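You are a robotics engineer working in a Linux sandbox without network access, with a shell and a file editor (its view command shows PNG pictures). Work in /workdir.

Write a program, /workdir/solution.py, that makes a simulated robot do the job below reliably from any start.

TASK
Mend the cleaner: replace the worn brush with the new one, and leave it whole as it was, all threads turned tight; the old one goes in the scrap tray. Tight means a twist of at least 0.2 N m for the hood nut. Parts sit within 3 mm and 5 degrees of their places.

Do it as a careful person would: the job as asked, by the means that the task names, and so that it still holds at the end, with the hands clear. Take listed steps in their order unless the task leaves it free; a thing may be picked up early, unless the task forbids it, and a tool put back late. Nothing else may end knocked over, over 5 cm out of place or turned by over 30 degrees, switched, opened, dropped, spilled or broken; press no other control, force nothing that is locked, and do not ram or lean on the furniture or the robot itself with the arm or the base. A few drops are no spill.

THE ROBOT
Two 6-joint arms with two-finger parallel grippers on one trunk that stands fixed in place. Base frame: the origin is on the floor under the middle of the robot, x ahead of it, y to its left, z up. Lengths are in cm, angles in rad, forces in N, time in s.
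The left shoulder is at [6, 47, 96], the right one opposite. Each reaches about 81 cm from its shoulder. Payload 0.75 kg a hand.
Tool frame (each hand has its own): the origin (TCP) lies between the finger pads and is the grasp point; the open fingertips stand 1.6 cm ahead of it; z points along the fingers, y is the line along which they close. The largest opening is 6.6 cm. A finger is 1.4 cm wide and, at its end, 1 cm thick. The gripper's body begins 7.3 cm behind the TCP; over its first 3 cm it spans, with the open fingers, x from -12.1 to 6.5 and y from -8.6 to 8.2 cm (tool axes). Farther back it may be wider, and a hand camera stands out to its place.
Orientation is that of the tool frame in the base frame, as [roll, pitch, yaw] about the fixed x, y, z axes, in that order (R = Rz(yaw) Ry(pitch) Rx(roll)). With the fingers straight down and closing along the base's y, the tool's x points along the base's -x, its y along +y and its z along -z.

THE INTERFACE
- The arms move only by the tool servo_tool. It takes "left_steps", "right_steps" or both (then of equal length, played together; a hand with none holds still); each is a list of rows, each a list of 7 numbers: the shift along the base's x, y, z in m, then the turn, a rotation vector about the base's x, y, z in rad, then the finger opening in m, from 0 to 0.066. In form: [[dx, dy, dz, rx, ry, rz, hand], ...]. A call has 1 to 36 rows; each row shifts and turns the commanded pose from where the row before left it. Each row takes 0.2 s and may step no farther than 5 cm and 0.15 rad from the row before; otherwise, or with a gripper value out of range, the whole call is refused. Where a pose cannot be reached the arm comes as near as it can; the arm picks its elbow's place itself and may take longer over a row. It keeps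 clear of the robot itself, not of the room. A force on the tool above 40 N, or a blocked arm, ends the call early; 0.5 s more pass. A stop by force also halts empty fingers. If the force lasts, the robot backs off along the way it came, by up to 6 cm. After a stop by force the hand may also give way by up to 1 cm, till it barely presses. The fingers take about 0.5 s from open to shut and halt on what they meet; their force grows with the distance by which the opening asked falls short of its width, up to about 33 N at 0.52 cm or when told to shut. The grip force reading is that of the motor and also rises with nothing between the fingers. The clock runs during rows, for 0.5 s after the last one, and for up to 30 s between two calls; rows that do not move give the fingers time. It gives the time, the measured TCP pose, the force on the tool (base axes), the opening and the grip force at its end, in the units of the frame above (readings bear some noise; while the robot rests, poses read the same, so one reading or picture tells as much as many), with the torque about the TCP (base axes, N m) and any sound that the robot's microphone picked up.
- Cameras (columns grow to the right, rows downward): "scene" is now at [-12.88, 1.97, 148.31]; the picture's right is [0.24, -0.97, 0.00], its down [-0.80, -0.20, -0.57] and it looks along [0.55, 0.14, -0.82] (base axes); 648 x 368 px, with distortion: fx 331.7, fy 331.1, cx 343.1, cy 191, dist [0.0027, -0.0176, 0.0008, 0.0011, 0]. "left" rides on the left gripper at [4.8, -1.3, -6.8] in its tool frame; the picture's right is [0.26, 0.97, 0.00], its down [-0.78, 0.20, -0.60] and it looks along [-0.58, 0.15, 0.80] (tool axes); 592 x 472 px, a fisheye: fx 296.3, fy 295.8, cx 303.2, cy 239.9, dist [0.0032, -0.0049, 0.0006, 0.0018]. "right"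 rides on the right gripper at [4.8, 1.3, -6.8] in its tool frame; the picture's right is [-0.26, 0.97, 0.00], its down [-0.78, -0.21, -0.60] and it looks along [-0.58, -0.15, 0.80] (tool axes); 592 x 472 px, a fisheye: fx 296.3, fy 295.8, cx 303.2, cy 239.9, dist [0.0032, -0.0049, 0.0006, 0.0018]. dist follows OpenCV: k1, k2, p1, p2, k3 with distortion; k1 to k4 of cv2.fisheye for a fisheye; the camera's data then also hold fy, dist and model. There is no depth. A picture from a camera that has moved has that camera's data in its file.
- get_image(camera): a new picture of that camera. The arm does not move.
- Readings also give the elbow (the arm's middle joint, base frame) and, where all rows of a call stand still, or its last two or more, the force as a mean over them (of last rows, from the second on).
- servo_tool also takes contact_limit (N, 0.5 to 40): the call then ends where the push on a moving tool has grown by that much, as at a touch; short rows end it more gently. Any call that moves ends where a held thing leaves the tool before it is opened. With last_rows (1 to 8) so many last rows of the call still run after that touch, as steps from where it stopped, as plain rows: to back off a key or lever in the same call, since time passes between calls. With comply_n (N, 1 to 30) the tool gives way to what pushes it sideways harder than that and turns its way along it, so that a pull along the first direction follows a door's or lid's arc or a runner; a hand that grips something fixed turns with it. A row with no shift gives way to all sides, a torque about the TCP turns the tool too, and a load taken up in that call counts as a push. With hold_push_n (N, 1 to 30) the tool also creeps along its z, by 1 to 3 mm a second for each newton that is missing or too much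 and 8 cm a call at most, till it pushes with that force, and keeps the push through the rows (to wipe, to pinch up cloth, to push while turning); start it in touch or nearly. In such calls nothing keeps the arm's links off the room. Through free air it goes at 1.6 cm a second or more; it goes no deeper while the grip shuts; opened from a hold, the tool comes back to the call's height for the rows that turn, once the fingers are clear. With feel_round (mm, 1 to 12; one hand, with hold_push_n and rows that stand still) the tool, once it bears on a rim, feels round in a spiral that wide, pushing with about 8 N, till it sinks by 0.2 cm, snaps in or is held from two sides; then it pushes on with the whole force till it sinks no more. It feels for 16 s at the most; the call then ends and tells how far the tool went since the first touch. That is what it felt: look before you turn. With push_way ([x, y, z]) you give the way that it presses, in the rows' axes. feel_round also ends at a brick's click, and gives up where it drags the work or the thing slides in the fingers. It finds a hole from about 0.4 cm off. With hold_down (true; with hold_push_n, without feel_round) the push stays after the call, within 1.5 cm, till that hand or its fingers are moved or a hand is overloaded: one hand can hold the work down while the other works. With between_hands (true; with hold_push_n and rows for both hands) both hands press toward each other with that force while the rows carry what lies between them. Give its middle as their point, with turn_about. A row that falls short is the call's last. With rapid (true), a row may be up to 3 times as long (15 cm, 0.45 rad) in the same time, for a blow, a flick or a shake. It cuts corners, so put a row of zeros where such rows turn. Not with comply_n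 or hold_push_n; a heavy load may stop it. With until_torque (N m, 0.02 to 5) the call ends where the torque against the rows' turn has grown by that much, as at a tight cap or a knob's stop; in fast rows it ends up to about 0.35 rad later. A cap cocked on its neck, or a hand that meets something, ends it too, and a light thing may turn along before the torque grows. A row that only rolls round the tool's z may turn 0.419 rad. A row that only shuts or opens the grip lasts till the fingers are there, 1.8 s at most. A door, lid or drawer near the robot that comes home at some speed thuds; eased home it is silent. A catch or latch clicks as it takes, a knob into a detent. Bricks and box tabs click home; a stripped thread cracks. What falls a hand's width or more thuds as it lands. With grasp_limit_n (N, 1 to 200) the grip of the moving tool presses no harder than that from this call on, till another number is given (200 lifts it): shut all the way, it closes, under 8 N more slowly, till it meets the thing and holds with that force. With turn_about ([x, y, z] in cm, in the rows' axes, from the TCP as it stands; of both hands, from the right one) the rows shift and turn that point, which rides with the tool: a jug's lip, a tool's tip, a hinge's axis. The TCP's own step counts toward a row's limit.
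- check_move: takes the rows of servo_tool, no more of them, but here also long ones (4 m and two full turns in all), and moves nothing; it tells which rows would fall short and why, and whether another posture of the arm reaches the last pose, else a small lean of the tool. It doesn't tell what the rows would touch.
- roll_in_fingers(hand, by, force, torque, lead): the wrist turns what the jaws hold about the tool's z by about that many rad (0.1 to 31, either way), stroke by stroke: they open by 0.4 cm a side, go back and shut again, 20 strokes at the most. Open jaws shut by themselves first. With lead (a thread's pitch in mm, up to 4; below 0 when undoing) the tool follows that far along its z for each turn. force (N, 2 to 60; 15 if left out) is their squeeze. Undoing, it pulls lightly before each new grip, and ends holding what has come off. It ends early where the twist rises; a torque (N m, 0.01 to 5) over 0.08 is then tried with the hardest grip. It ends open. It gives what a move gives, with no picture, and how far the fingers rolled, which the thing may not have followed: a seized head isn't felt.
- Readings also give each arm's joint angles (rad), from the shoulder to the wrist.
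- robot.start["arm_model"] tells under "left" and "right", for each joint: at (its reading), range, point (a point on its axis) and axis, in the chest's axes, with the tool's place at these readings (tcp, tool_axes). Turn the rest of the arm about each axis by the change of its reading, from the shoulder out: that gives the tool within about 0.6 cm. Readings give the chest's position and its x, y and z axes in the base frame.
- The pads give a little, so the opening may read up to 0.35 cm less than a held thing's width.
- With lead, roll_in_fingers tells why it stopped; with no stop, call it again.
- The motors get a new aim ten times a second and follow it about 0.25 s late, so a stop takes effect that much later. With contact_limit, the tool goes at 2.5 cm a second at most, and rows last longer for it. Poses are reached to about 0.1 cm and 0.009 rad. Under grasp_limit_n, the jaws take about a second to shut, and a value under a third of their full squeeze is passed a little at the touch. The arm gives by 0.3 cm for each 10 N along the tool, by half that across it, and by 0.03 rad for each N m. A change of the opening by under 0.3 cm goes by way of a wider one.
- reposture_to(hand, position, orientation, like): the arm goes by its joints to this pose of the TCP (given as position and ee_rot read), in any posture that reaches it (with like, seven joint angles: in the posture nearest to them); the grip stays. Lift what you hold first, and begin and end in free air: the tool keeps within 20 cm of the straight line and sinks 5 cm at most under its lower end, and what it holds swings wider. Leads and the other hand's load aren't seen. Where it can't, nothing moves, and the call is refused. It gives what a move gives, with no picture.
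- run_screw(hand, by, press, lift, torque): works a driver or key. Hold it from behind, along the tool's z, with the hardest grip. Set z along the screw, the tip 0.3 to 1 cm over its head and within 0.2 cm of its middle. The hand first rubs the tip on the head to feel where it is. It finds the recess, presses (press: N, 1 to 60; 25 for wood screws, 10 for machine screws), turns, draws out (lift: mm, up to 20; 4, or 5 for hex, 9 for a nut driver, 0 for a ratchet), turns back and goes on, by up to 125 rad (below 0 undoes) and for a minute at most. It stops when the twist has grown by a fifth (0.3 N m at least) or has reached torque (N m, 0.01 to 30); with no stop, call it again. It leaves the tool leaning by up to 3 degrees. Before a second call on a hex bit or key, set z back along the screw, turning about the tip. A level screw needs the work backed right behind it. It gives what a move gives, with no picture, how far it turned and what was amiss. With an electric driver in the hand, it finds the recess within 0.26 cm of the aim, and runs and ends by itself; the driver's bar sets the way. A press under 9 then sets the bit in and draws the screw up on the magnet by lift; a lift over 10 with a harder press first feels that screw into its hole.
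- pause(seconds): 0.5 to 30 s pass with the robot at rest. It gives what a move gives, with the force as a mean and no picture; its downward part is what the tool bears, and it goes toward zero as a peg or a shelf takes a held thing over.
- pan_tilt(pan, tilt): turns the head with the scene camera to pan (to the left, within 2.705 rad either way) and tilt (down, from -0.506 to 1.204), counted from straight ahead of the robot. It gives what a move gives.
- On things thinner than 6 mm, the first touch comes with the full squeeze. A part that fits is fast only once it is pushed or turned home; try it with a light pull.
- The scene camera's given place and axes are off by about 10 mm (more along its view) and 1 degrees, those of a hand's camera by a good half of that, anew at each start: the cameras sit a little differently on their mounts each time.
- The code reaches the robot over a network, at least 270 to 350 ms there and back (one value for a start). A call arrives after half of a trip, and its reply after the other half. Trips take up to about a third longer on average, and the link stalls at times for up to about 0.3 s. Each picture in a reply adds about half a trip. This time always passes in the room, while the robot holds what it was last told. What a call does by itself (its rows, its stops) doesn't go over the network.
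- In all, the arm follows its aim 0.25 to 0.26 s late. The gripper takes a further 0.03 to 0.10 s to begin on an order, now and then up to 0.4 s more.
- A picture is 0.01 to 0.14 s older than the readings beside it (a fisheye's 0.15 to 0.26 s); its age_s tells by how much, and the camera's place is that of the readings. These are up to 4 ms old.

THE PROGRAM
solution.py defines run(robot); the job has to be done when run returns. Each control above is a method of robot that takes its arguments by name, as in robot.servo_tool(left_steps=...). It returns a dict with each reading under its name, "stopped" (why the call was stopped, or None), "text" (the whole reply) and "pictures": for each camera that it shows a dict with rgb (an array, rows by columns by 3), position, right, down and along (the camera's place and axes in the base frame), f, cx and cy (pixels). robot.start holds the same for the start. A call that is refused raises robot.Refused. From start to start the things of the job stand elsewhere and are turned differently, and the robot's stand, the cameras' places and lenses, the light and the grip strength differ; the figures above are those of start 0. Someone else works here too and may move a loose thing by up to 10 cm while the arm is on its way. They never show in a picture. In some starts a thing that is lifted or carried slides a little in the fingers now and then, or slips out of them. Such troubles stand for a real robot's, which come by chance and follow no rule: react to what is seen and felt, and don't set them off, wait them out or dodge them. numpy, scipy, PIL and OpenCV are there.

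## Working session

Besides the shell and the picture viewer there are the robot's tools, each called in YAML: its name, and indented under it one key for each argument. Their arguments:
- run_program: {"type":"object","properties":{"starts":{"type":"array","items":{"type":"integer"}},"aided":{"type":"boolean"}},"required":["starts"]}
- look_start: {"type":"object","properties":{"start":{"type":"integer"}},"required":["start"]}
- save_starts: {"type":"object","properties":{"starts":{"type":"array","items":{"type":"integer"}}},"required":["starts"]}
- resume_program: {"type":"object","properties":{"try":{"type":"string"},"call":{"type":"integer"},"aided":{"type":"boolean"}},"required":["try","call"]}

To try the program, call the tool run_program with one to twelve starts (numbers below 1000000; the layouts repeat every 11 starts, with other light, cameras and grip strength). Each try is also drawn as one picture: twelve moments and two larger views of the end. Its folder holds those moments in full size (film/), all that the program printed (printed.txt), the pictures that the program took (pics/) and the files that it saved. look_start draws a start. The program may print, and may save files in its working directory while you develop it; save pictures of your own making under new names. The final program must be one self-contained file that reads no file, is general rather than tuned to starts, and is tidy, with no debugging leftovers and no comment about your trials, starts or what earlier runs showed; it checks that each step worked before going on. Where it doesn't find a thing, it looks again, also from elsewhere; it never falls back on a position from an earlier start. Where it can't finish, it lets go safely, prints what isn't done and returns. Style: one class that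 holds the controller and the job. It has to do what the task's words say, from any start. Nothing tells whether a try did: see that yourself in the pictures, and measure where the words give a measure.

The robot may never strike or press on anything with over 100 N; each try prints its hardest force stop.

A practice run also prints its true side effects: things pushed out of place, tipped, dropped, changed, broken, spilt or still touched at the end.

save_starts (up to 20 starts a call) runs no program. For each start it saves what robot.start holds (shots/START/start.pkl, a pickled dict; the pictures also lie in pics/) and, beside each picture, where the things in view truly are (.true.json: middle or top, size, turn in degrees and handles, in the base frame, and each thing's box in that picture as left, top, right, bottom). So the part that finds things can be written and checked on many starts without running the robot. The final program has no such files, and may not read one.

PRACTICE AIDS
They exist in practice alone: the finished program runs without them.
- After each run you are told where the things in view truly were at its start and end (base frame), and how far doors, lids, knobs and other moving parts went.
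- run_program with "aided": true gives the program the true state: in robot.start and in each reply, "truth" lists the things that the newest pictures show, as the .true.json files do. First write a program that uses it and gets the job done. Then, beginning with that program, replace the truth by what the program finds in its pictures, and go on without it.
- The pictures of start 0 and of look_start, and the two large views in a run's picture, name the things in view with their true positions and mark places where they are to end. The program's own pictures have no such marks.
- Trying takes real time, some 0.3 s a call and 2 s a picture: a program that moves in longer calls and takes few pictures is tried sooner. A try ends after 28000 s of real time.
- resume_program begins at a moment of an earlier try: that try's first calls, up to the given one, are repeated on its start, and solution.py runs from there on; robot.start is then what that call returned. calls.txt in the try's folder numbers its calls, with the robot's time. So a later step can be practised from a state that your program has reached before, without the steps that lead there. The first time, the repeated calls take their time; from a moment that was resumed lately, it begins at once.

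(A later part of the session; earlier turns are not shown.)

```bash
cd /workdir/dev; sed -n 324,342p mender.py; echo ......; sed -n 620,1080p mender.py
```

```text
HAND = [cuboid((-2.9, 2.9), (-8.6, 8.6), (-10.8, -7.3)), cuboid((2.9, 6.6), (-2.6, 0), (-10.2, -6.6)),
        cuboid((-12.1, -2.9), (-2.5, 2.5), (-15, -10)), cuboid((-3.8, 3.8), (-3.8, 3.8), (-23, -10.8))]
FINGER_BULK = [[(x, y, 1.0) for x in (-0.8, 1.0) for y in (0, 1)]
               + [(x, y, z) for x in (-3.1, 3.1) for y in (0.5, 3) for z in (-5, -7.3)]]
FINGER_SHADE = [[(x, y, 1.62) for x in (-0.09, 0.91) for y in (0, 0.2)]
                + [(x, y, -4.6) for x in (-2.35, 2.25) for y in (0.6, 3)],
                [(x, y, z) for y in (0.6, 2.8) for x, z in (
                    (1.5, -2.6), (2.2, -3.0), (2.65, -3.8), (2.75, -7.5), (-2.3, -7.5), (-2.3, -4.6))]]
# A finger's outline in the hand's camera: from, to, outward, samples.
FINGER_EDGES = [((0.71, -0.007, 1.6), (0.11, -0.007, 1.6), (0, -1, 0), 8),
                ((-0.16, 0.016, 1.37), (-1.705, 0.458, -3.01), (-1, -1, 0), 30),
                ((0.946, 0.304, 1.355), (1.447, 1.358, -1.03), (0, 1, 1), 20)]

# The arm: its six joints among the seven readings; how far each sags, trails its command and gives for 1 N cm (rad).
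JOINTS = [0, 1, 3, 4, 5, 6]
SAG = np.array([0.0, 21.0, 6.0, 0.0, 0.0, 0.0]) * 1e-3
FRICTION = np.array([2.7, 13.0, 4.4, 3.8, 4.5, 2.4]) * 1e-3
GIVE = np.array([10.0, 7.0, 5.5, 55.0, 18.0, 100.0]) * 1e-5
WRIST_TO_TCP, WRIST_REACH = 19.97, 59.0
......
        return picture

    @staticmethod
    def fingers(shapes, opening):
        return [solid((np.array(shape) + [0, opening / 2, 0]) * [1, side, 1]) for shape in shapes for side in (-1, 1)]

    def hand_in(self, picture):
        return picture["pose"] @ inv(self.mount) if picture and picture["model"] == "fisheye" else self.hand

    def world_pose(self, thing, picture=None):
        return self.hand_in(picture) @ thing.pose if thing is self.held else thing.pose

    def screens(self, picture):
        """Every piece that may hide another in a picture: its owner, the piece, its pose and a margin."""
        found = [(thing, piece, self.world_pose(thing, picture), -0.03)
                 for thing in self.things if thing.place for piece in thing.pieces]
        if picture["model"] == "fisheye":
            fingers = self.fingers(FINGER_SHADE, self.reading["left_finger_gap"])
            return found + [(None, piece, self.hand_in(picture), 0.1) for piece in fingers]
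        return found + [(None, piece, self.hand, 0.5) for piece in HAND + self.fingers(FINGER_BULK, self.opening)]

    def colours(self, picture, *ignore):
        """Each pixel's colour, and how red, gold, grey or like the bench it is; NaN where a known thing is in front."""
        logs = log_colours(picture) - picture["cast"]
        hidden = ~in_picture(picture, np.moveaxis(np.indices(logs.shape[:2])[::-1], 0, -1), margin=2)
        known = np.zeros(hidden.shape, np.uint8)
        for owner, piece, pose, _ in self.screens(picture):
            corners = apply(inv(picture["pose"]) @ pose, piece["corners"])
            if owner is None or (not any(owner is thing for thing in ignore) and corners[:, 2].min() > 0):
                pixels = project(picture, np.linspace(corners[:, None], corners, 5).reshape(-1, 3))
                cv2.fillConvexPoly(known, cv2.convexHull(pixels.round().astype(np.int32)), 1)
        logs[hidden | (known > 0)] = np.nan
        red = np.clip((logs[..., 0] - logs[..., 1] - 0.45) / 0.2, 0, 1)
        gold = np.clip((logs[..., 1] - logs[..., 2] - 0.35) / 0.2, 0, 1) * (1 - red)
        around = self.seen_at(picture, logs, BENCH[np.all(np.abs(BENCH) < (24, 16, 1), 1)])
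        around = np.vstack([around[np.isfinite(around[:, 0])], np.log([100, 130, 150])])
        warmth = around[:, 0] - around[:, 2]
        bench = np.median(around[warmth <= np.quantile(warmth, 0.2) + 0.1], 0).astype(np.float32)
        shades = np.float32([[1, -0.5, 0], [0, 1, -1], [-1, -0.5, 0]])
        warmer, greener, darker = np.moveaxis((logs - bench) @ shades, -1, 0)
        green = np.clip((greener - 0.12) / 0.1, 0, 1)
        other = np.clip(np.max([(warmer - 0.08) / 0.14, green, (darker - 0.7) / 0.3], 0), 0, 1)
        grey = other * (1 - red) * (1 - gold) * (1 - green)
        return {"any": logs, "red": red, "gold": gold, "grey": grey, "bench": 1 - other}

    @staticmethod
    def seen_at(picture, image, points):
        pixels = project(picture, apply(inv(picture["pose"]), points))
        values = sample(image, pixels.reshape(len(points), -1, 2), (np.nan,) * 3)
        return values.reshape(pixels.shape[:-1] + image.shape[2:])

    def search(self, picture, image, thing, centres, attitudes):
        """A few poses at which a thing's outline parts its colour in image from the rest, the best first.

        In an image of full colours, any step across the outline counts.
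        """
        corners, depth, found = corners_of(thing), 0.35 if picture["model"] == "fisheye" else 0.55, []
        if image.ndim == 2:
            nearby = cv2.dilate(np.nan_to_num(image), np.ones((15, 15)))
            step = np.ptp(corners, 0)[:2].min() / 3
            probes = grid(apply(attitudes[0], corners.mean(0)), (step, step, 0), step)
            centres = centres[np.any(self.seen_at(picture, nearby, centres[:, None] + probes) > 0.5, 1)]
        cells = np.unique(np.round(centres / (3 if thing.round else 6)), axis=0, return_inverse=True)[1].ravel()
        for cell, attitude in product(np.unique(cells), attitudes):
            spots = centres[cells == cell]
            eye = apply(inv(frame(spots.mean(0)) @ attitude), picture["pose"][:3, 3])
            points, steps = silhouette(thing, eye, depth)
            points, steps = spots[:, None] + apply(attitude, points), steps @ attitude[:3, :3].T
            inner, outer = self.seen_at(picture, image, points - steps), self.seen_at(picture, image, points + steps)
            contrast = inner - outer if image.ndim == 2 else np.minimum(norm(inner - outer, axis=-1) / 0.3, 1)
            weights = (steps @ np.c_[attitude[:3, 1], np.cross(attitude[:3, 1], UP)]) ** 2
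            weights /= weights.sum(0) + 1e-9
            scores = np.mean(np.nan_to_num(contrast) @ weights / np.maximum(np.isfinite(contrast) @ weights, 0.6), 1)
            if scores.max() > 0.35:
                found.append((scores.max(), frame(spots[scores >= scores.max() - 0.01].mean(0)) @ attitude))
        poses = []
        for _, pose in sorted(found, key=lambda hit: -hit[0]):
            if len(poses) < 4 and all(norm(pose[:3, 3] - other[:3, 3]) > 2 for other in poses):
                poses.append(pose)
        return poses

    def fit(self, picture, camera_spread, things, first_reach, prior=None):
        """Fits the camera's pose and those of the things to their edges, sought within first_reach pixels.

        Returns the camera's spread and the match: the share of the edges found, for the direction in which it is least.
        """
        priors = [picture["pose"] if prior is None else prior] + [thing.prior for thing in things]
        firmness = block_diag(*map(inv, [camera_spread] + [thing.spread for thing in things]))
        for reach in [*np.geomspace(first_reach, 2, 3 + int(first_reach / 3)).round(), 2]:
            poses = [picture["pose"]] + [thing.pose for thing in things]
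            normal, pull = firmness.copy(), firmness @ np.concatenate([*map(between, poses, priors)])
            screens, eye = self.screens(picture), picture["pose"][:3, 3]
            shown, found = 2.0 * np.eye(2), np.eye(2)
            for index, thing in enumerate(things, 1):
                pose = self.world_pose(thing, picture)
                points, tangents, outward = self.visible_edges(picture, thing, pose, screens)
                if not len(points):
                    continue
                view = inv(picture["pose"]) @ pose
                offset, weight, scale = match_edges(
                    picture, apply(view, points), tangents @ view[:3, :3].T, outward @ view[:3, :3].T, reach)
                push = outward @ thing.pose[:3, :3].T
                hits = push[(weight > 0.25) & (np.abs(offset) < 1.3), :2]
                shown, found = shown + push[:, :2].T @ push[:, :2], found + hits.T @ hits
                rows = np.zeros((len(points), len(pull)))
                rows[:, 6 * index:6 * index + 6] = np.c_[push, np.cross(points @ thing.pose[:3, :3].T, push)]
                if thing is not self.held:
                    rows[:, :6] = -np.c_[push, np.cross(apply(pose, points) - eye, push)]
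                rows *= scale[:, None]
                weight = weight / (1 + (offset / max(0.6, reach / 3)) ** 2) / max(1.0, reach / 3) ** 2
                normal += rows.T @ (rows * weight[:, None])
                pull += rows.T @ (weight * offset)
            covariance = inv(normal)
            twists = (covariance @ pull).reshape(-1, 6)
            picture["pose"] = moved(picture["pose"], twists[0])
            for thing, twist in zip(things, twists[1:]):
                thing.pose = moved(thing.pose, twist)
        return covariance[:6, :6], eigh(found, shown)[0][0]

    def fit_cleaner(self, picture, camera_spread, first_reach, prior=None, shifts=((0, 0, 0),)):
        """Fits the camera to the cleaner and the parts on it, from the best of some shifted starts."""
        marks = [thing for thing in self.things if thing.place in ("fixed", "cleaner")]
        start, fits = picture["pose"], []
        for shift in shifts:
            picture["pose"] = frame(shift) @ start
            for thing in marks:
                thing.pose = thing.prior
            after, match = self.fit(picture, camera_spread, marks, first_reach, prior)
            fits.append((match, after, picture["pose"], [thing.pose for thing in marks]))
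            if match > CLOSE_MATCH:
                break
        picture["match"], after, picture["pose"], poses = max(fits, key=lambda fit: fit[0])
        for thing, pose in zip(marks, poses):
            thing.pose = pose
        return after

    @staticmethod
    def visible_edges(picture, thing, pose, screens):
        """Points, tangents and outward directions, in a thing's axes, of those of its edges that a picture shows."""
        eye = picture["pose"][:3, 3]
        parts = [outline(piece, apply(inv(pose), eye)) for piece in thing.pieces]
        points, tangents, outward, seen, _ = map(np.concatenate, zip(*parts))
        owners = np.repeat([id(piece) for piece in thing.pieces], [len(part[0]) for part in parts])
        world = apply(pose, points)
        seen &= in_picture(picture, project(picture, apply(inv(picture["pose"]), world)))
        if thing.kind in ("base", "hood"):
            seen &= points[:, 2] > 0.6
        for owner, piece, place, margin in screens:
            check = seen & ((owner is not thing) | (owners != id(piece)))
            if owner and owner is not thing and owner.place == "hand":
                margin = HELD_MARGIN
            seen[check] = ~screened(piece, apply(inv(place), eye), apply(inv(place), world[check]), margin)
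        return points[seen], tangents[seen], outward[seen]

    def calibrate_camera(self):
        """Finds how the camera sits on the hand from the outlines of the fingers at several openings."""
        views, fits = [], []
        for opening in (5.0, 3.5, 2.0, OPEN):
            self.set_fingers(opening)
            edges = []
            for side, (index, (start, end, outward, count)) in product((-1, 1), enumerate(FINGER_EDGES)):
                if side > 0 or index == 2 or opening > (6.0, 3.4)[index]:
                    points = np.linspace(start, end, count) + [0, opening / 2, 0]
                    edges.append(np.c_[points, np.tile([*unit(points[1] - points[0]), *outward], (count, 1))]
                                 * np.tile([1, side, 1], 3))
            views.append((self.take_picture(), *np.split(np.vstack(edges), 3, axis=1)))
        for shift in sorted(grid(0, (2, 2, 2), 1), key=norm):
            fits.append(self.fit_mount(views, frame(shift) @ self.mount))
            if fits[-1][0] > CLOSE_MATCH:
                break
        match, mount = max(fits, key=lambda fit: fit[0])
        if match < GOOD_MATCH:
            raise RuntimeError("the fingers weren't made out in the hand's camera")
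        self.mount = mount

    def fit_mount(self, views, mount):
        """Fits the camera's pose on the hand to the fingers' edges. Returns the share of them found, and the pose."""
        prior = inv(spread(0.8, 0.8, 0.8, 0.02, 0.02, 0.02))
        for reach in (35, 25, 15, 8, 5, 3, 2, 2):
            normal, pull, found = prior.copy(), prior @ between(mount, self.mount), []
            for picture, points, tangents, outward in views:
                rays, turn = points - mount[:3, 3], mount[:3, :3]
                across = unit(np.cross(tangents, rays))
                across *= np.sign(np.sum(across * outward, 1))[:, None]
                offset, weight, scale = match_edges(picture, rays @ turn, tangents @ turn, across @ turn, reach, True)
                found.append((weight > 0.25) & (np.abs(offset) < 1))
                rows = -np.c_[across, np.cross(rays, across)] * scale[:, None]
                weight = weight / (1 + (offset / max(0.5, reach / 3)) ** 2) / max(0.7, reach / 3) ** 2
                normal += rows.T @ (rows * weight[:, None])
                pull += rows.T @ (weight * offset)
            mount = moved(mount, np.linalg.solve(normal, pull))
        return np.concatenate(found).mean(), mount

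    def look(self, reach=7, picture=None):
        """Measures the cleaner and the held part in a new picture, and corrects the arm's model by it.

        The model is a Kalman filter over the joints' offsets, the robot's stand and the hand's seat on the wrist.
        """
        picture = picture or self.take_picture()
        self.doubt[:6, :6] += spread(*(0.0005 + 0.004 * np.abs(self.joints - self.last_seen_from)))
        self.last_seen_from = self.joints
        hand, jacobian = self.kinematics(self.joints, self.mount[:3, 3])
        expected, axes = hand @ self.mount, hand[:3, :3].T
        effects = np.c_[jacobian, np.eye(6)[:, :3], np.r_[np.cross(UP, expected[:3, 3]), UP],
                        np.c_[axes, 0 * axes].T, np.c_[np.cross(axes, expected[:3, 3] - hand[:3, 3]), axes].T]
        before = effects @ self.doubt @ effects.T + spread(*[0.03] * 3, *[0.0012] * 3)
        after = self.fit_cleaner(picture, before, reach, expected)
        if picture["match"] < FAIR_MATCH:
            picture["pose"] = expected
            after = self.fit_cleaner(picture, before, 2 * reach)
        if picture["match"] < FAIR_MATCH:
            picture["pose"] = expected
        else:
            gain = self.doubt @ effects.T @ inv(before)
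            change = gain @ between(expected, picture["pose"])
            self.doubt -= gain @ (before - after) @ gain.T
            self.offsets += change[:6]
            self.stand = upright(*change[6:10]) @ self.stand
            self.flange = self.flange @ frame(change[10:13], change[13:])
        if self.held:
            self.measure_held(picture)
        return picture

    def measure_held(self, picture):
        """Fits the held part's pose in the fingers, also where it has slid."""
        thing, start, fits = self.held, self.held.pose, []
        for along, deeper in product((0, -0.5, 0.5), (0, 0.4, 0.8)):
            thing.pose = frame((along, 0, deeper)) @ start
            fits.append((self.fit(picture, PLAY["fixed"], [thing], 10)[1], thing.pose))
            if fits[-1][0] > GOOD_MATCH:
                break
        thing.match, pose = max(fits, key=lambda fit: fit[0])
        thing.pose = pose if thing.match > FAIR_MATCH else start

    # ---- Finding

    def find_cleaner(self):
        """Finds the cleaner from the head, then closely from the hand. Failing that, tries from other places."""
        pan, tilt = self.robot.start["head pan, tilt"]
        for turn in (0.0, 0.15, -0.15, 0.5, -0.5, 0.9, -0.9):
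            if turn:
                self.stand_by("left")
                self.robot.pan_tilt(pan=pan + turn, tilt=tilt)
            if self.sight_cleaner_from_head() and self.sight_cleaner_from_hand(np.clip(4 * turn, -1, 1)):
                return
        raise RuntimeError("the cleaner wasn't found")

    def shifts_to_try(self, picture, nearer, along):
        """Shifts of the camera that the guard's colour leaves in doubt: towards the guard, and along it."""
        ray = unit(self.guard.home[:3, 3] - picture["pose"][:3, 3])
        return [depth * ray + (x, 0, 0) for depth, x in product(nearer, along)]

    def sight_cleaner_from_head(self):
        """Tries the largest red patches for the guard, and sets the cleaner's axes by the one whose edges fit."""
        self.reset_model(np.eye(4))
        picture = self.take_picture("scene")
        given = picture["pose"]
        red = self.colours(picture, *self.things)["red"]
        _, _, stats, middles = cv2.connectedComponentsWithStats((red > 0.5).astype(np.uint8))
        for u, v in middles[1:][np.argsort(-stats[1:, cv2.CC_STAT_AREA])[:4]]:
            picture["pose"] = given
            ray = np.array([(u - picture["cx"]) / picture["f"], (v - picture["cy"]) / picture["fy"], 1])
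            centres = apply(given, np.arange(60, 130, 3)[:, None] * ray)[:, None] + grid(-0.4 * UP, (0.8, 0.8, 0), 0.4)
            poses = self.search(picture, red, self.guard, centres.reshape(-1, 3),
                                [upright(yaw=yaw) for yaw in np.arange(0, np.pi, 0.1)])
            if not poses:
                continue
            pose = poses[0] @ upright(yaw=np.pi if apply(inv(poses[0]), self.pivots[1])[1] < 0 else 0)
            picture["pose"] = self.guard.home @ inv(pose) @ given
            self.fit_cleaner(picture, spread(20, 20, 20, 1e-4, 1e-4, 0.2), 6,
                             shifts=self.shifts_to_try(picture, (0, 8, -8, 16), (0, -1.5, 1.5)))
            if picture["match"] > GOOD_MATCH:
                self.reset_model(picture["pose"] @ inv(given))
                self.map_bench(picture)
                return True
        return False

    def sight_cleaner_from_hand(self, turn):
        """Corrects the cleaner's axes by the guard, then calibrates the arm's model on several views of the cleaner."""
        self.swing(upright(-5, 3, CLEANER_TOP + 10, turn) @ DOWN)
        picture = self.take_picture()
        centres = grid(self.guard.home[:3, 3], (7, 7, 0), 0.5)[:, None] + grid(0, (0, 0, 6), 1)
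        poses = self.search(picture, self.colours(picture, *self.things)["red"], self.guard, centres.reshape(-1, 3),
                            [upright(yaw=yaw) for yaw in np.linspace(-0.24, 0.24, 9)])
        if not poses:
            return False
        picture["pose"] = self.guard.home @ inv(poses[0]) @ picture["pose"]
        shifts = self.shifts_to_try(picture, (1.5, 0, 3, -1.5), sorted(np.linspace(-3, 3, 11), key=abs))
        self.fit_cleaner(picture, spread(3, 3, 3, 0.06, 0.06, 0.06), 14, shifts=shifts)
        if picture["match"] < GOOD_MATCH:
            return False
        seen = picture["pose"] @ inv(self.mount)
        self.stand = frame(seen[:3, 3] - self.hand[:3, 3]) @ self.stand
        shifts = self.kinematics(self.joints)[1][:3]
        self.doubt[:6, :6] = inv(inv(self.doubt[:6, :6]) + shifts.T @ shifts / TIP_ERROR ** 2)
        self.look(picture=picture)
        for x, y, z, yaw in ((-3, -1, 6, 1.2), (3, -1, 5, 2.2), (-3, 4, 4, -0.8)):
            self.swing(upright(x, y, CLEANER_TOP + z, yaw) @ DOWN)
            picture = self.look(reach=10)
            if picture["match"] < GOOD_MATCH:
                self.glide(frame(UP * 5) @ self.hand)
                return False
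        return True

    def scene_view(self):
        """A picture from the head with the arm out of the way. The head's pose is fitted to the cleaner anew."""
        self.travel(ASIDE)
        picture = self.take_picture("scene")
        self.fit_cleaner(picture, spread(1.2, 1.2, 1.2, 0.015, 0.015, 0.015), 3, self.stand @ self.given_pose(picture))
        if picture["match"] > FAIR_MATCH:
            self.head = picture["pose"] @ inv(self.given_pose(picture))
        picture["pose"] = self.head @ self.given_pose(picture)
        return picture

    def map_bench(self, picture):
        """Notes where a picture from the head shows the bench bare. Returns where it shows something unknown."""
        bare = self.seen_at(picture, self.colours(picture)["bench"], BENCH)
        self.free = np.where(np.isnan(bare), self.free, bare > 0.5)
        return np.isfinite(bare) & ~self.free

    def is_foreign(self, points):
        """Which points lie where the bench ends or where something stands that has no part in the job."""
        return self.foreign[KDTree(BENCH).query(points)[1]]

    def try_at(self, thing, place, pose, picture):
        """Supposes a thing at a pose, fits it to a picture from there and tells the match.

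        A fit that sinks into the bench is drawn back towards the camera; one in another thing or on few edges fails.
        """
        self.note(thing, place, pose)
        ray = picture["pose"][:3, 3] - pose[:3, 3]
        reach = np.clip(0.6 * picture["f"] / norm(ray), 3, 14 if place == "astray" else 7)
        match = self.fit(picture, PLAY["fixed"], [thing], reach)[1]
        if place == "astray":
            depth = max(0, -0.15 - apply(thing.pose, corners_of(thing))[:, 2].min())
            thing.pose = frame(ray * depth / max(ray[2], 1)) @ thing.pose
        solids = [placed(other.pieces[0], other.pose) for other in self.things if other is self.base
                  or (other.round and thing.round and other is not thing and other.place not in (None, "hand"))]
        if least_gap([placed(piece, thing.pose) for piece in thing.pieces], solids) < -0.7:
            return 0.0
        if thing.kind == "nut" and thing.fallen and match > FAIR_MATCH and self.wrong_way_up(thing, picture):
            return 0.0
        shown = len(self.visible_edges(picture, thing, thing.pose, self.screens(picture))[0])
        return match if shown > 15 else min(match, 0.5)

    def wrong_way_up(self, nut, picture):
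        """Whether a picture from close by belies a nut's pose: its brass collar shows only if it lies on its head."""
        if picture["model"] != "fisheye" or abs(nut.pose[2, 2]) < 0.7:
            return False
        on_head = nut.pose[2, 2] < 0
        ring = apply(nut.pose, rim(0.5, 0 if on_head else 1.4, 0, 1, 12)[:, :3])
        gold = self.seen_at(picture, self.colours(picture, *self.things)["gold"], ring)
        return (np.nanmean([0, *gold]) > 0.4) != on_head

    def guesses(self, thing, picture, far):
        """Places and poses at which a picture may show a loose thing, the plainest first."""
        place, known = thing.place, thing.pose
        colour = self.colours(picture, thing)[thing.colour]
        if place in LOOSE:
            yield place, known
            for pose in self.search(picture, colour, thing, grid(known[:3, 3], (2.4, 2.4, 0), 0.3),
                                    fanned(thing, frame(-known[:3, 3]) @ known, 0.4))[:1]:
                yield place, pose
        if not far:
            return
        bench, base = grid(0, (32, 24, 0), 0.4), corners_of(self.base).max(0)
        bench = bench[np.any(np.abs(bench[:, :2]) > base[:2] + [-1.5, 0.8], 1) & ~self.is_foreign(bench)]
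        hits = self.search(picture, colour, thing, bench, fanned(thing, upright(yaw=yaw_of(known)), QUARTER))
        for pose in hits[:None if thing.fallen else 2]:
            yield "bench", pose
        if not thing.fallen:
            return
        regions = [(colour, hit, (2.4, 2.4, 0)) for hit in hits]
        if picture["model"] == "fisheye":
            yield "astray", thing.home
            under = [other for other in self.things if other.place in ("fixed", "cleaner") and not other.round]
            colours = self.colours(picture, thing, *under)["any"]
            regions += [(colours, frame(thing.seat * UP), (8, 4, 0))] if thing.round else [
                (colours, frame(height * UP), (3, 4, 0)) for height in (thing.seat, thing.entry)]
        for (image, middle, reach), tilt in product(regions, thing.tilts):
            turn, count = (QUARTER, 3) if thing.round else (0.3, 1)
            attitudes = fanned(thing, upright(yaw=yaw_of(middle)) @ resting(thing, tilt), turn)
            for pose in self.search(picture, image, thing, grid(middle[:3, 3], reach, 0.3), attitudes)[:count]:
                yield "astray", pose

    def spot(self, thing, picture, far=True, favour=0.2):
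        """Seeks a loose thing in a picture, with some favour for where it was last. Tells whether it is seen."""
        place, known, fits = thing.place, thing.pose, []
        for guess in self.guesses(thing, picture, far):
            match = self.try_at(thing, *guess, picture)
            nearby = place in LOOSE and norm(between(known, thing.pose) * [1, 1, 1, 3, 3, 0]) < 2
            if match > (FAIR_MATCH if nearby else GOOD_MATCH):
                fits.append((match + nearby * favour, match, thing.place, thing.pose))
            if match > (CLOSE_MATCH if thing.fallen else SURE_MATCH):
                break
        _, thing.match, *found = max(fits, key=lambda fit: fit[0], default=(0, 0, place, known))
        self.note(thing, *found)
        return bool(fits)

    def find(self, thing):
        """Makes sure of a loose thing's place from right over it. Where it isn't there, looks from elsewhere."""
        if thing.place and self.sight(thing):
            return
        for lookout in ["here", "head", *LOOKOUTS]:
            if lookout in LOOKOUTS:
                thing.fallen = True
                self.travel(self.rolled(upright(*lookout[:2], CLEANER_TOP + 8) @ DOWN, lookout[2]))
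            picture = self.scene_view() if lookout == "head" else self.look()
            for other in self.things:
                if other.place in LOOSE and other is not thing:
                    self.spot(other, picture, far=False)
            if self.spot(thing, picture) and self.sight(thing):
                return
        raise RuntimeError(f"the {thing.kind} wasn't found")

    def sight(self, thing):
        """Goes over a loose thing and looks at it, until it is seen where it was thought to be."""
        for _ in range(3):
            before = thing.pose
            self.travel(self.at_safe_height(frame(top_of(thing) + 7 * UP) @ DOWN))
            seen = self.spot(thing, self.look(), favour=0.03 if thing.fallen else 0.2)
            if not seen or (thing.fallen and thing.match < GOOD_MATCH):
                break
            if norm(between(before, thing.pose)[:3]) < 2:
                return True
        self.note(thing, None, thing.pose)
        return False

    # ---- Planning

    def obstacles(self, ignore=None):
        """The pieces of all things but one, where they stand."""
        return [placed(piece, thing.pose) for thing in self.things for piece in thing.pieces
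                if thing.place not in (None, "hand") and thing is not ignore]

    def room(self, hand, opening, obstacles):
        """The least distance from the hand to some pieces and to the robot's trunk; 0 where it touches the bench."""
        own = [placed(piece, hand) for piece in HAND + self.fingers(FINGER_BULK, opening)]
        if min(piece["corners"][:, 2].min() for piece in own) < 0.3:
            return 0.0
        return least_gap(own, [*obstacles, placed(TRUNK, self.stand)])

    def can_take(self, pose):
        """Whether the arm reaches from a little under a pose up to the safe height, with its wrist well bent."""
        goals = (frame(-1.2 * UP) @ pose, self.at_safe_height(pose))
        postures = (self.solve(self.within_reach(goal), self.joints) for goal in goals)
        return all(joints is not None and joints[4] > LEAST_BEND and abs(joints[5]) < ROLL_SPAN + 0.2
                   for joints in postures)

    def plainest(self, poses, openings, ignore, axis=UP, skew=0.25):
        """Of some poses of the hand, the one most along an axis that is in reach and clear of all things but one.

        The reach may lean the hand by up to skew more. None if there is no such pose.
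        """
        options, cramped, obstacles = [], [], self.obstacles(ignore)
        for pose, opening in zip(poses, np.broadcast_to(openings, len(poses))):
            reached = self.within_reach(pose)
            forced, slant = np.arccos(np.clip([reached[:3, 2], -axis] @ pose[:3, 2], -1, 1))
            if forced < skew and -pose[2, 2] > np.cos(MAX_LEAN):
                options.append((5 * forced + slant + 0.05 * norm(between(DOWN, pose)[3:]), pose, reached, opening))
        for _, pose, reached, opening in sorted(options, key=lambda option: option[0]):
```

```bash
cd /workdir/dev; sed -n 1080,1615p mender.py
```

```text
        for _, pose, reached, opening in sorted(options, key=lambda option: option[0]):
            room = self.room(reached, opening, obstacles)
            if room > 0.1 and self.can_take(pose):
                if room > 0.55:
                    return pose
                cramped.append((room, pose))
        return max(cramped, key=lambda option: option[0], default=(0, None))[1]

    @staticmethod
    def grip_pose(thing, yaw=0.0, lean=0.0):
        """The hand's pose in a thing's axes when it holds it."""
        height, depth, _ = hold_of(thing, lean)
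        aside = 0.05 if thing.kind == "nut" and abs(lean) < 0.2 else 0.35
        return upright(z=height, yaw=yaw) @ DOWN @ frame(turn=(0, lean, 0)) @ frame((-aside, 0, depth - FINGERTIP))

    @staticmethod
    def turns(thing):
        """The turns about its z that leave a thing's shape as it is."""
        return np.arange(24) * np.pi / 12 if thing.round else (0, np.pi)

    def choose_grip(self, thing, pose):
        """The hand's pose in the axes of a thing at a pose, or None. Takes a tipped part so that it can be set up.

        Where the hood stands close to something, it is taken higher up, with the hand tipped away from that.
        """
        steps = round(10 * thing.grips[-1][0])
        choices = list(product(self.turns(thing), np.arange(-steps, steps + 1) / 10))
        grips = [pose @ self.grip_pose(thing, yaw, lean) for yaw, lean in choices]
        openings = [hold_of(thing, lean)[2] + CLEARANCE for _, lean in choices]
        hand = self.plainest(grips, openings, thing, pose[:3, 2])
        if hand is None and thing is self.hood:
            hand = self.plainest([grip @ frame(-0.8 * UP, (roll, 0, 0)) for grip in grips for roll in (0, -0.15, 0.15)],
                                 OPEN, thing, pose[:3, 2])
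        return None if hand is None else inv(pose) @ hand

    def choose_turn(self, places, tilts=((0, 0),), support=None):
        """A pose for the held part at one of some places, turned as suits the hand, and as upright as the grip allows.

        A part that has to lie is laid with its top towards the arm, from where it can be taken to be set up.
        """
        thing = self.held
        for tilt, spots in zip(tilts, tee(places, len(tilts))):
            for place in spots:
                poses = [place @ upright(yaw=yaw) @ resting(thing, tilt) for yaw in self.turns(thing)]
                hands = [self.hand_for(pose) for pose in poses if abs(pose[2, 2]) > 0.5 or pose[1, 2] > 0.3]
                hand = self.plainest(hands, thing.width + CLEARANCE, support, skew=MAX_LEAN)
                if hand is not None:
                    return hand @ thing.pose
        raise RuntimeError(f"the hand has no room to put the {thing.kind} down")

    def parking_places(self, thing, wanted=None):
        """Bare places, well off a wanted thing, where the hand can put a part down and take it up again.

        Roomy ones come first, near the cleaner and back from the bench's edge; those kept for other parts come last.
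        """
        def cost(spot):
            (x, y, _), yaw, (penalty, *_) = spot
            return penalty + np.hypot(x, y - 9) - 6 * yaw + 3 * max(0, 2 - y) + 3 * max(0, y + 6 - edge)

        def boxes(pieces, extra=0.0):
            return [(piece["corners"].min(0)[:2] - extra, piece["corners"].max(0)[:2] + extra) for piece in pieces]

        size, covered, edge = corners_of(thing).max(0)[:2], BENCH[~self.free, :2], BENCH[self.free, 1].max(initial=0)
        standing = self.obstacles(thing)
        planned = [placed(other.pieces[0], other.parking) for other in self.things
                   if other.parking is not None and other is not thing]
        apart = boxes([placed(wanted.pieces[0], wanted.pose)] if wanted and wanted.place else [], 4.0)
        taken = {False: np.array(apart + boxes(standing)), True: np.array(apart + boxes(standing + planned))}
        for centre, yaw, (_, margin, gap, lean, polite) in sorted(
                product(BENCH[self.free], (0,) if thing.round else (0, -QUARTER), PARKING_GRADES), key=cost):
            half, (low, high) = (size[::-1] if yaw else size) + margin, taken[polite].swapaxes(0, 1)
            if (np.all((low < centre[:2] + half) & (high > centre[:2] - half), 1).any()
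                    or np.all(np.abs(covered - centre[:2]) < np.maximum(half, half - margin + 2), 1).sum() > 2):
                continue
            pose = upright(*centre, yaw)
            hand = self.within_reach(pose @ self.grip_pose(thing))
            obstacles = standing + planned if polite else standing
            if -hand[2, 2] > np.cos(lean) and self.room(hand, thing.width + CLEARANCE, obstacles) > gap:
                yield pose

    def drag_shifts(self, thing):
        """Shifts over the bare bench that take a loose thing to where, lying level, it can be gripped; short first.

        The hood would tip over unless it is pushed along its length.
        """
        obstacles, level, opening = self.obstacles(thing), levelled(thing), thing.width + CLEARANCE
        turns = (0, 6) if thing is self.hood else (3, -3, 2, 4, -2, -4, 0, 6, 1, 5, -1, -5)
        for distance, turn in product(range(2, 17, 2), turns):
            way = upright(yaw=yaw_of(level) + turn * np.pi / 6)[:3, 0]
            path = [placed(thing.pieces[0], frame(step * way) @ thing.pose) for step in range(1, distance + 2)]
            if least_gap(path, obstacles) > -0.2 and not self.is_foreign(path[-1]["corners"]).any():
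                end = frame(distance * way) @ level
                grip = self.choose_grip(thing, end)
                if grip is not None and self.room(self.within_reach(end @ grip), opening, obstacles) > 0.55:
                    yield distance * way

    def plan_drag(self, thing):
        """The fingers' opening, the pose from which they set to a thing, and their shifts: to press and to draw.

        They reach behind it or, where there is no room, press on its top. None if they can do neither.
        """
        def touches(point, way):
            return [upright(*point, np.arctan2(way[1], way[0]) + yaw) @ DOWN @ frame(turn=(0, lean, 0))
                    @ frame((-0.4, 0, -FINGERTIP)) for yaw, lean in product((0, np.pi), (0, -0.3, 0.3, -0.6, 0.6))]

        if thing.place not in LOOSE or thing.pose[2, 3] > 3:
            return None
        top, level, shifts = top_of(thing), levelled(thing), list(islice(self.drag_shifts(thing), 8))
        corners, sides = apply(thing.pose, corners_of(thing)) - top, np.r_[level[:3, :2].T, -level[:3, :2].T]
        for shift, gap in product(shifts, (1.5, 2.3, 3.1)):
            way = unit(shift) if thing.round else sides[np.argmax(sides @ shift)]
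            opening = 0.4 * np.ptp(corners @ np.cross(UP, way))
            behind = np.r_[top[:2], 0.2] + ((corners @ way).min() - gap) * way
            touch = self.plainest(touches(behind, way), opening, None, skew=MAX_LEAN)
            if touch is not None:
                end = self.within_reach(frame(gap * way + shift) @ touch)
                if self.room(end, opening, self.obstacles(thing)) > 0.1:
                    return opening, touch, (gap - 0.8) * way, shift + 0.7 * unit(shift)
        opening, height = 0.4 * np.ptp(corners_of(thing)[:, 0]), apply(level, corners_of(thing))[:, 2].max()
        touch = self.plainest(touches(top, level[:3, 1]), opening, thing, skew=MAX_LEAN)
        if not shifts or touch is None or height > 3.1:
            return None
        return opening, touch, UP * (height - top[2] - 1.3), shifts[0] + 0.7 * unit(shifts[0])

    def can_grip(self, thing):
        return self.choose_grip(thing, thing.pose) is not None

    def can_drag(self, thing):
        return self.plan_drag(thing) is not None

    # ---- Handling

    def hand_for(self, pose):
        return pose @ inv(self.held.pose)

    def close_on(self, thing, force):
        """Shuts the fingers on a thing and tells how it sits between them."""
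        for _ in range(2):
            self.set_fingers(0, force)
            if self.is_holding(thing):
                break
        else:
            if self.reading["left_finger_gap"] < 1:
                self.note(thing, None, thing.pose)
                thing.fallen = True
            raise RuntimeError(f"the fingers missed the {thing.kind}")
        pose = inv(self.hand) @ thing.pose
        if thing.round:
            pose = pose @ upright(yaw=np.arctan2(-pose[1, 0], pose[1, 1]))
        return moved(pose, [0, -pose[1, 3], 0, *np.cross(pose[:3, 1], [0, np.sign(pose[1, 1]), 0])])

    def let_go(self, thing, place, pose):
        """Eases the push, opens the fingers and notes where the part now is."""
        self.send([self.joints] * 2)
        self.open_for(thing)
        self.note(thing, place, pose)

    def pick(self, thing):
        """Takes up a part from the cleaner or from where it lies."""
        for _ in range(TRIES):
            self.open_for(thing)
            if thing.place != "cleaner":
                self.find(thing)
            grip = self.choose_grip(thing, thing.pose)
            if grip is not None:
                break
            self.make_room(thing)
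        else:
            raise RuntimeError(f"the hand has no room at the {thing.kind}")
        thing.width = hold_of(thing, np.arctan2(norm(grip[:2, 2]), -grip[2, 2]))[2].round(2)
        self.open_for(thing)
        hand = thing.pose @ grip
        depth, back = top_of(thing)[2] - apply(hand, FINGERTIP * UP)[2], unit(UP - hand[2, 1] * hand[:3, 1])
        self.travel(frame(back * (depth + 1.2)) @ hand)
        picture = self.look()
        if thing.place in LOOSE:
            self.confirm(thing, picture)
        had_fallen, thing.fallen = thing.fallen, True
        self.settle(frame(back * (depth + 0.6)) @ thing.pose @ grip, 0.25, 0.4)
        self.settle(thing.pose @ grip, 0.15, 0.2)
        self.note(thing, "hand", self.close_on(thing, GENTLE_GRIP))
        self.rise()
        self.look()
        if had_fallen and thing.match < (FAIR_MATCH + GOOD_MATCH) / 2:
            self.park(thing)
            thing.fallen = True
            raise RuntimeError(f"the {thing.kind} didn't look right in the fingers")

    def make_room(self, thing):
        """Moves a parked part that keeps the hand from a thing or bars its way out. Else draws it into the open."""
        for way_out in (self.can_grip, self.can_drag):
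            if way_out(thing):
                break
            for other in (*self.nuts, self.bridge, self.guard, self.new_brush, self.hood):
                if other.place == "bench" and other is not thing and self.can_grip(other):
                    other.place = None
                    helps = way_out(thing) and list(islice(self.parking_places(other, thing), 1))
                    other.place = "bench"
                    if helps:
                        self.pick(other)
                        self.park(other, thing)
                        return
        self.drag(thing)

    def drag(self, thing):
        """Draws a loose thing out of a cramped or far place, or off what it leans on, with the fingertips."""
        plan = self.plan_drag(thing)
        if plan is None:
            raise RuntimeError(f"the hand has no room at the {thing.kind}")
        opening, touch, press, shift = plan
        over = UP * (top_of(thing)[2] - apply(touch, FINGERTIP * UP)[2])
        self.set_fingers(opening)
        self.travel(frame(over + 2 * UP) @ touch)
        self.confirm(thing, self.look())
        self.settle(frame(over + 0.8 * UP) @ touch, 0.2, 0.4)
        for goal in (np.zeros(3), press, press + shift, shift + over + 2 * UP):
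            self.glide(frame(goal) @ touch, pace=0.5, free=False)
        self.note(thing, "astray", frame(shift) @ levelled(thing))
        thing.fallen = True

    def confirm(self, thing, picture):
        """Makes sure that a loose thing is still where it was last seen."""
        before = thing.pose
        if not self.spot(thing, picture) or norm(between(before, thing.pose) * [1, 1, 1, 3, 3, 0]) > 1:
            raise RuntimeError(f"the {thing.kind} has moved")

    def put_down(self, places, support=None):
        """Puts the held part down at one of some places on the bench or on a support. The fingertips may land first."""
        thing, lift = self.held, frame(0.7 * UP)
        tilts = thing.tilts if thing.round else thing.tilts[:1]
        pose = inv(lift) @ self.choose_turn((lift @ place for place in places), tilts, support)
        self.travel(frame(UP * 3.5) @ self.hand_for(pose))
        picture = self.look()
        if support:
            self.confirm(support, picture)
        hand = self.hand_for(pose)
        tips = apply(hand, [(x, 0, FINGERTIP) for x in (-0.1, 0.9)])[:, 2].min()
        self.glide(frame(-UP * min(0.4, tips + 0.3)) @ hand, pace=0.6, free=False)
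        self.let_go(thing, "bench", frame(between(pose, self.world_pose(thing))[:3] * [1, 1, 0]) @ pose)
        self.rise()

    def park(self, thing, wanted=None):
        """Stands the held part where the bench is bare now. A tipped one may have to be laid down and taken anew."""
        for _ in range(TRIES):
            picture = self.take_picture("scene")
            for other in (self.tray, self.new_brush):
                if other.place == "bench":
                    self.spot(other, picture)
            self.map_bench(picture)
            self.put_down(islice(self.parking_places(thing, wanted), 0, 200, 5))
            thing.parking, thing.fallen = None, thing.pose[2, 2] < 0.9
            self.spot(thing, self.look())
            if thing.pose[2, 2] > 0.9:
                return
            self.pick(thing)
        raise RuntimeError(f"the {thing.kind} couldn't be stood up")

    def straighten_grip(self, lean):
        """Parks the held part and takes it anew if the hand leans on it by more than an angle."""
        thing = self.held
        if -thing.pose[2, 2] < np.cos(lean):
            self.park(thing)
            self.pick(thing)

    def scrap(self, thing):
        """Puts the held part in the tray, and looks that it is there."""
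        self.straighten_grip(0.6)
        self.find(self.tray)
        self.put_down([self.tray.pose @ frame(0.4 * UP)], self.tray)
        picture = self.look()
        for loose in (self.tray, thing):
            self.spot(loose, picture)
        if np.abs(apply(inv(self.tray.pose), top_of(thing))[:2]).max() > 3.5:
            raise RuntimeError(f"the {thing.kind} isn't in the tray")

    def misfit(self, pose):
        """How far the held part's holes are from where a pose would have them: aside and in height."""
        holes = holes_of(self.held)
        errors = apply(self.world_pose(self.held), holes) - apply(pose, holes)
        return norm(errors[:, :2], axis=1).max(), errors[:, 2].mean()

    def align(self, pose, aside, height):
        """Brings the held part to a pose, by looking and correcting."""
        for _ in range(8):
            self.look()
            errors = self.misfit(pose)
            if errors[0] < aside and abs(errors[1]) < height:
                return
            self.glide(self.hand_for(pose))

    def lower_to(self, pose):
        """Moves the held part straight down to a pose, as far as it goes, and tells how much is left."""
        self.glide(self.hand_for(pose), pace=0.5, free=False)
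        return self.misfit(pose)[1]

    def fit_on(self, thing):
        """Slides the held part down its pins to its seat."""
        self.straighten_grip(0.6)
        home = self.choose_turn([thing.home]) if thing.round else thing.home

        def at(height):
            return frame(UP * (height - thing.seat)) @ home

        self.travel(self.at_safe_height(self.hand_for(home)))
        self.set_fingers(0, FIRM_GRIP)
        if thing.kind == "hood":
            self.align(at(STUD_TOP + 1), 0.25, 0.6)
            self.glide(self.hand_for(at(thing.entry + 1.2)), pace=1.0, free=False)
        for _ in range(2 * TRIES):
            self.align(at(thing.entry + 0.5), 0.07, 0.25)
            if self.lower_to(at(thing.entry - 1.0)) < 0.45:
                break
            self.glide(self.hand_for(at(thing.entry + 0.5)), free=False)
        else:
            raise RuntimeError(f"the {thing.kind} didn't go on its pins")
        self.lower_to(at(thing.seat - 0.5))
        self.look()
        if self.misfit(home)[1] > 0.3:
            raise RuntimeError(f"the {thing.kind} didn't go down to its seat")
        self.let_go(thing, "cleaner", thing.home)
        self.rise()

    # ---- Nuts

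    def rolled(self, pose, angle):
        """The pose, turned about the tool's z until the wrist's roll is at an angle."""
        reached = self.within_reach(pose)
        return self.kinematics(np.r_[self.joints_for(reached)[:5], angle])[0]

    def grip_nut(self, nut, angle):
        """Takes hold of a nut on its stud with the wrist's roll at an angle."""
        grip = nut.home @ self.grip_pose(nut)
        self.open_for(nut)
        self.travel(self.at_safe_height(self.rolled(grip, angle)))
        self.look()
        self.settle(self.rolled(grip, angle), 0.14, 0.25)
        return self.close_on(nut, FIRM_GRIP)

    def comes_off(self, nut, grip):
        """Pulls lightly on the gripped nut, then eases the pull. One that follows, at once or late, is in the hand."""
        start, jacobian = self.kinematics(self.joints)
        pull = PULL * GIVE * jacobian[2]
        rising = self.joints + np.outer([0, 0.3, 0.7, 1, 1], pull) + np.sign(pull) * self.drive[2]
        for commands in (rising, [self.joints] * 2):
            self.send(commands)
            if self.hand[2, 3] - start[2, 3] > 0.45 and self.is_holding(nut):
                self.note(nut, "hand", grip)
                return True
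        return False

    @staticmethod
    def advance(nut, angle):
        """Notes that a nut has gone along its thread by a turn of some angle."""
        height = np.clip(nut.home[2, 3] + PITCH * angle / (2 * np.pi), nut.seat, nut.seat + THREAD)
        nut.home = upright(nut.home[0, 3], 0, height)

    def unscrew(self, nut):
        for _ in range(STROKES):
            grip = self.grip_nut(nut, -ROLL_SPAN)
            if not self.roll(ROLL_SPAN):
                raise RuntimeError(self.reading["stopped"])
            self.advance(nut, 2 * ROLL_SPAN)
            if nut.home[2, 3] > nut.seat + THREAD - PITCH and self.comes_off(nut, grip):
                self.rise()
                self.look()
                return
            self.let_go(nut, "cleaner", nut.home)
        raise RuntimeError("a nut didn't come off")

    def start_thread(self, nut):
        """Sets the held nut on its stud and turns it until a light pull no longer lifts it."""
        self.straighten_grip(0.15)
        self.advance(nut, np.inf)
        for _ in range(TRIES):
            top = nut.home @ upright(yaw=yaw_of(self.rolled(nut.home @ self.grip_pose(nut), ROLL_SPAN) @ nut.pose))
            self.travel(self.at_safe_height(self.hand_for(top)))
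            self.set_fingers(0, FIRM_GRIP)
            self.align(frame(UP * 0.65) @ top, 0.07, 0.25)
            self.lower_to(frame(UP * -0.8) @ top)
            grip = nut.pose
            self.note(nut, "cleaner", nut.home)
            self.roll(-ROLL_SPAN, 0.25)
            if not self.comes_off(nut, grip):
                self.advance(nut, -2 * ROLL_SPAN)
                self.let_go(nut, "cleaner", nut.home)
                return
        raise RuntimeError("a nut didn't take its thread")

    def twist(self):
        """The torque (N m) with which the wrist turns the held nut down."""
        return -np.dot(self.reading["left_moment"], self.forward(self.joints)[0][:3, 2])

    def turn_tight(self):
        """Turns the gripped nut on in small steps for as long as it resists. Tells whether it has come tight."""
        twists = [0.0] * 6
        for step in range(12):
            if self.command[5] < -ROLL_SPAN - 0.3 or (step > 3 and max(twists[-3:]) < SEATED_TORQUE):
                return False
            self.roll(self.command[5] - 0.04)
            twists.append(self.twist())
            if np.mean(twists[-2:]) > FULL_TORQUE:
                return True
        return np.mean(twists[-6:]) > TIGHT_TORQUE

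    def tighten(self, nut):
        """Runs a nut down its thread, stroke by stroke. Tells whether it has come tight, and not short of its seat."""
        for _ in range(STROKES if nut.place == "cleaner" else 0):
            self.grip_nut(nut, ROLL_SPAN)
            tight, stride = False, 0.2 if nut.home[2, 3] < nut.seat + 1.2 * PITCH else 2 * np.pi
            while not tight and self.command[5] > -ROLL_SPAN + 0.01:
                free = self.roll(max(self.command[5] - stride, -ROLL_SPAN), 0.2, until_torque=JAM_TORQUE)
                if not self.is_holding(nut):
                    raise RuntimeError("the fingers slid off a nut")
                tight = (not free or self.twist() > SEATED_TORQUE) and self.turn_tight()
            seated = tight and nut.home[2, 3] < nut.seat + 3 * PITCH
            self.advance(nut, -np.inf if seated else -2 * ROLL_SPAN)
            self.let_go(nut, "cleaner", nut.home)
            if tight:
                self.rise()
                return seated
        return False

    def screw_on(self, nut):
        """Starts a nut and tightens it. One that jams or only spins is taken off and started again."""
        self.bring(nut, self.start_thread)
        if not self.persist(self.tighten, nut):
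            raise RuntimeError("a nut didn't come tight on its seat")

    # ---- The job

    def persist(self, step, *arguments):
        """Does a step; after a mishap, begins it again."""
        for attempt in range(TRIES):
            try:
                if attempt:
                    self.recover()
                return step(*arguments)
            except Exception as mishap:
                if attempt == TRIES - 1:
                    raise RuntimeError(mishap) from mishap
                print(f"Trying again: {mishap}.")

    def recover(self):
        """Frees the hand after a mishap, and takes it up with what it still holds."""
        if self.held and not self.is_holding():
            self.note(self.held, None, self.world_pose(self.held))
        if not self.held:
            self.send([self.joints] * 2)
            self.set_fingers(self.opening or self.reading["left_finger_gap"] + CLEARANCE)
        with suppress(RuntimeError, self.robot.Refused):
            self.rise()
            if self.joints[4] > LEAST_BEND / 2:
                return
        self.stand_by("left")

    def bring(self, thing, action):
        """Takes a part, unless it is in the hand, and does something with it."""
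        if self.held and self.held is not thing:
            self.park(self.held, thing)
        if thing.kind == "nut" and thing.place == "cleaner":
            self.unscrew(thing)
        elif thing is not self.held:
            self.pick(thing)
        action(thing)

    def prepare(self):
        """Finds the cleaner, the tray and the new brush, and plans where the parts can wait."""
        for side in ("right", "left"):
            self.stand_by(side)
        self.calibrate_camera()
        self.find_cleaner()
        picture = self.scene_view()
        for thing in (self.tray, self.new_brush):
            if not self.spot(thing, picture):
                self.find(thing)
        self.foreign = self.map_bench(picture)
        for thing in (self.hood, self.guard, self.bridge, *self.nuts):
            thing.parking = next(self.parking_places(thing), None)

    def tell_worn_brush(self):
        """Finds the one of the two uncovered brushes that has lost its golden colour."""
        for x, y, yaw in ((0, 6, -1.6), (0, -1, 1.6), (3, 4, -0.8)):
            self.travel(upright(x, y, CLEANER_TOP + 5, yaw) @ DOWN)
            picture = self.look()
            gold = self.colours(picture, self.base, *self.brushes)["gold"]
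            ring = rim(1.1, 2.97, 0, 1, 36)[:, :3]
            shares = [np.nanmean([0, *self.seen_at(picture, gold, apply(brush.home, ring))]) for brush in self.brushes]
            if max(shares) > 0.4 and min(shares) < 0.5 * max(shares):
                self.worn_brush = self.brushes[np.argmin(shares)]
                vars(self.worn_brush).update(PARTS["worn brush"], kind="worn brush")
                self.new_brush.home = self.worn_brush.home
                return
        raise RuntimeError("the worn brush couldn't be told from the good one")

    def inspect(self):
        """Looks over the finished cleaner, from the head and, in doubt, from the hand."""
        if self.scene_view()["match"] < GOOD_MATCH:
            self.travel(upright(-3, -1, CLEANER_TOP + 6, 1.2) @ DOWN)
            if self.look()["match"] < GOOD_MATCH:
                raise RuntimeError("the cleaner doesn't look whole")

    def withdraw(self):
        """Puts down what the hand still holds, and takes the arm away."""
        if self.held:
            self.park(self.held)
        self.stand_by("left")

    def steps(self):
        covers = (self.guard, self.hood, self.bridge)
        return [("find the cleaner, the new brush and the tray", self.prepare),
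                *((f"take off the {part.kind}", self.bring, part, self.park) for part in (*self.nuts, *covers)),
                ("tell the worn brush from the good one", self.tell_worn_brush),
                ("put the worn brush in the tray", lambda: self.bring(self.worn_brush, self.scrap)),
                *((f"fit the {part.kind}", self.bring, part, self.fit_on) for part in (self.new_brush, *covers[::-1])),
                *(("screw a nut on tight", self.screw_on, nut) for nut in self.nuts),
                ("check the cleaner", self.inspect)]

    def mend(self):
        """Does the job. Where a step fails for good, leaves things safe and tells what isn't done."""
        steps = self.steps()
        try:
            while steps:
                self.persist(*steps[0][1:])
                steps.pop(0)
            print("The cleaner is mended.")
        except RuntimeError as mishap:
            print(f"Stopped: {mishap}. Not done: {'; '.join(step[0] for step in steps)}.")
        try:
            self.persist(self.recover)
            self.persist(self.withdraw)
        except RuntimeError as mishap:
            print(f"The hand isn't clear: {mishap}.")


def run(robot):
    Mender(robot).mend()
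```

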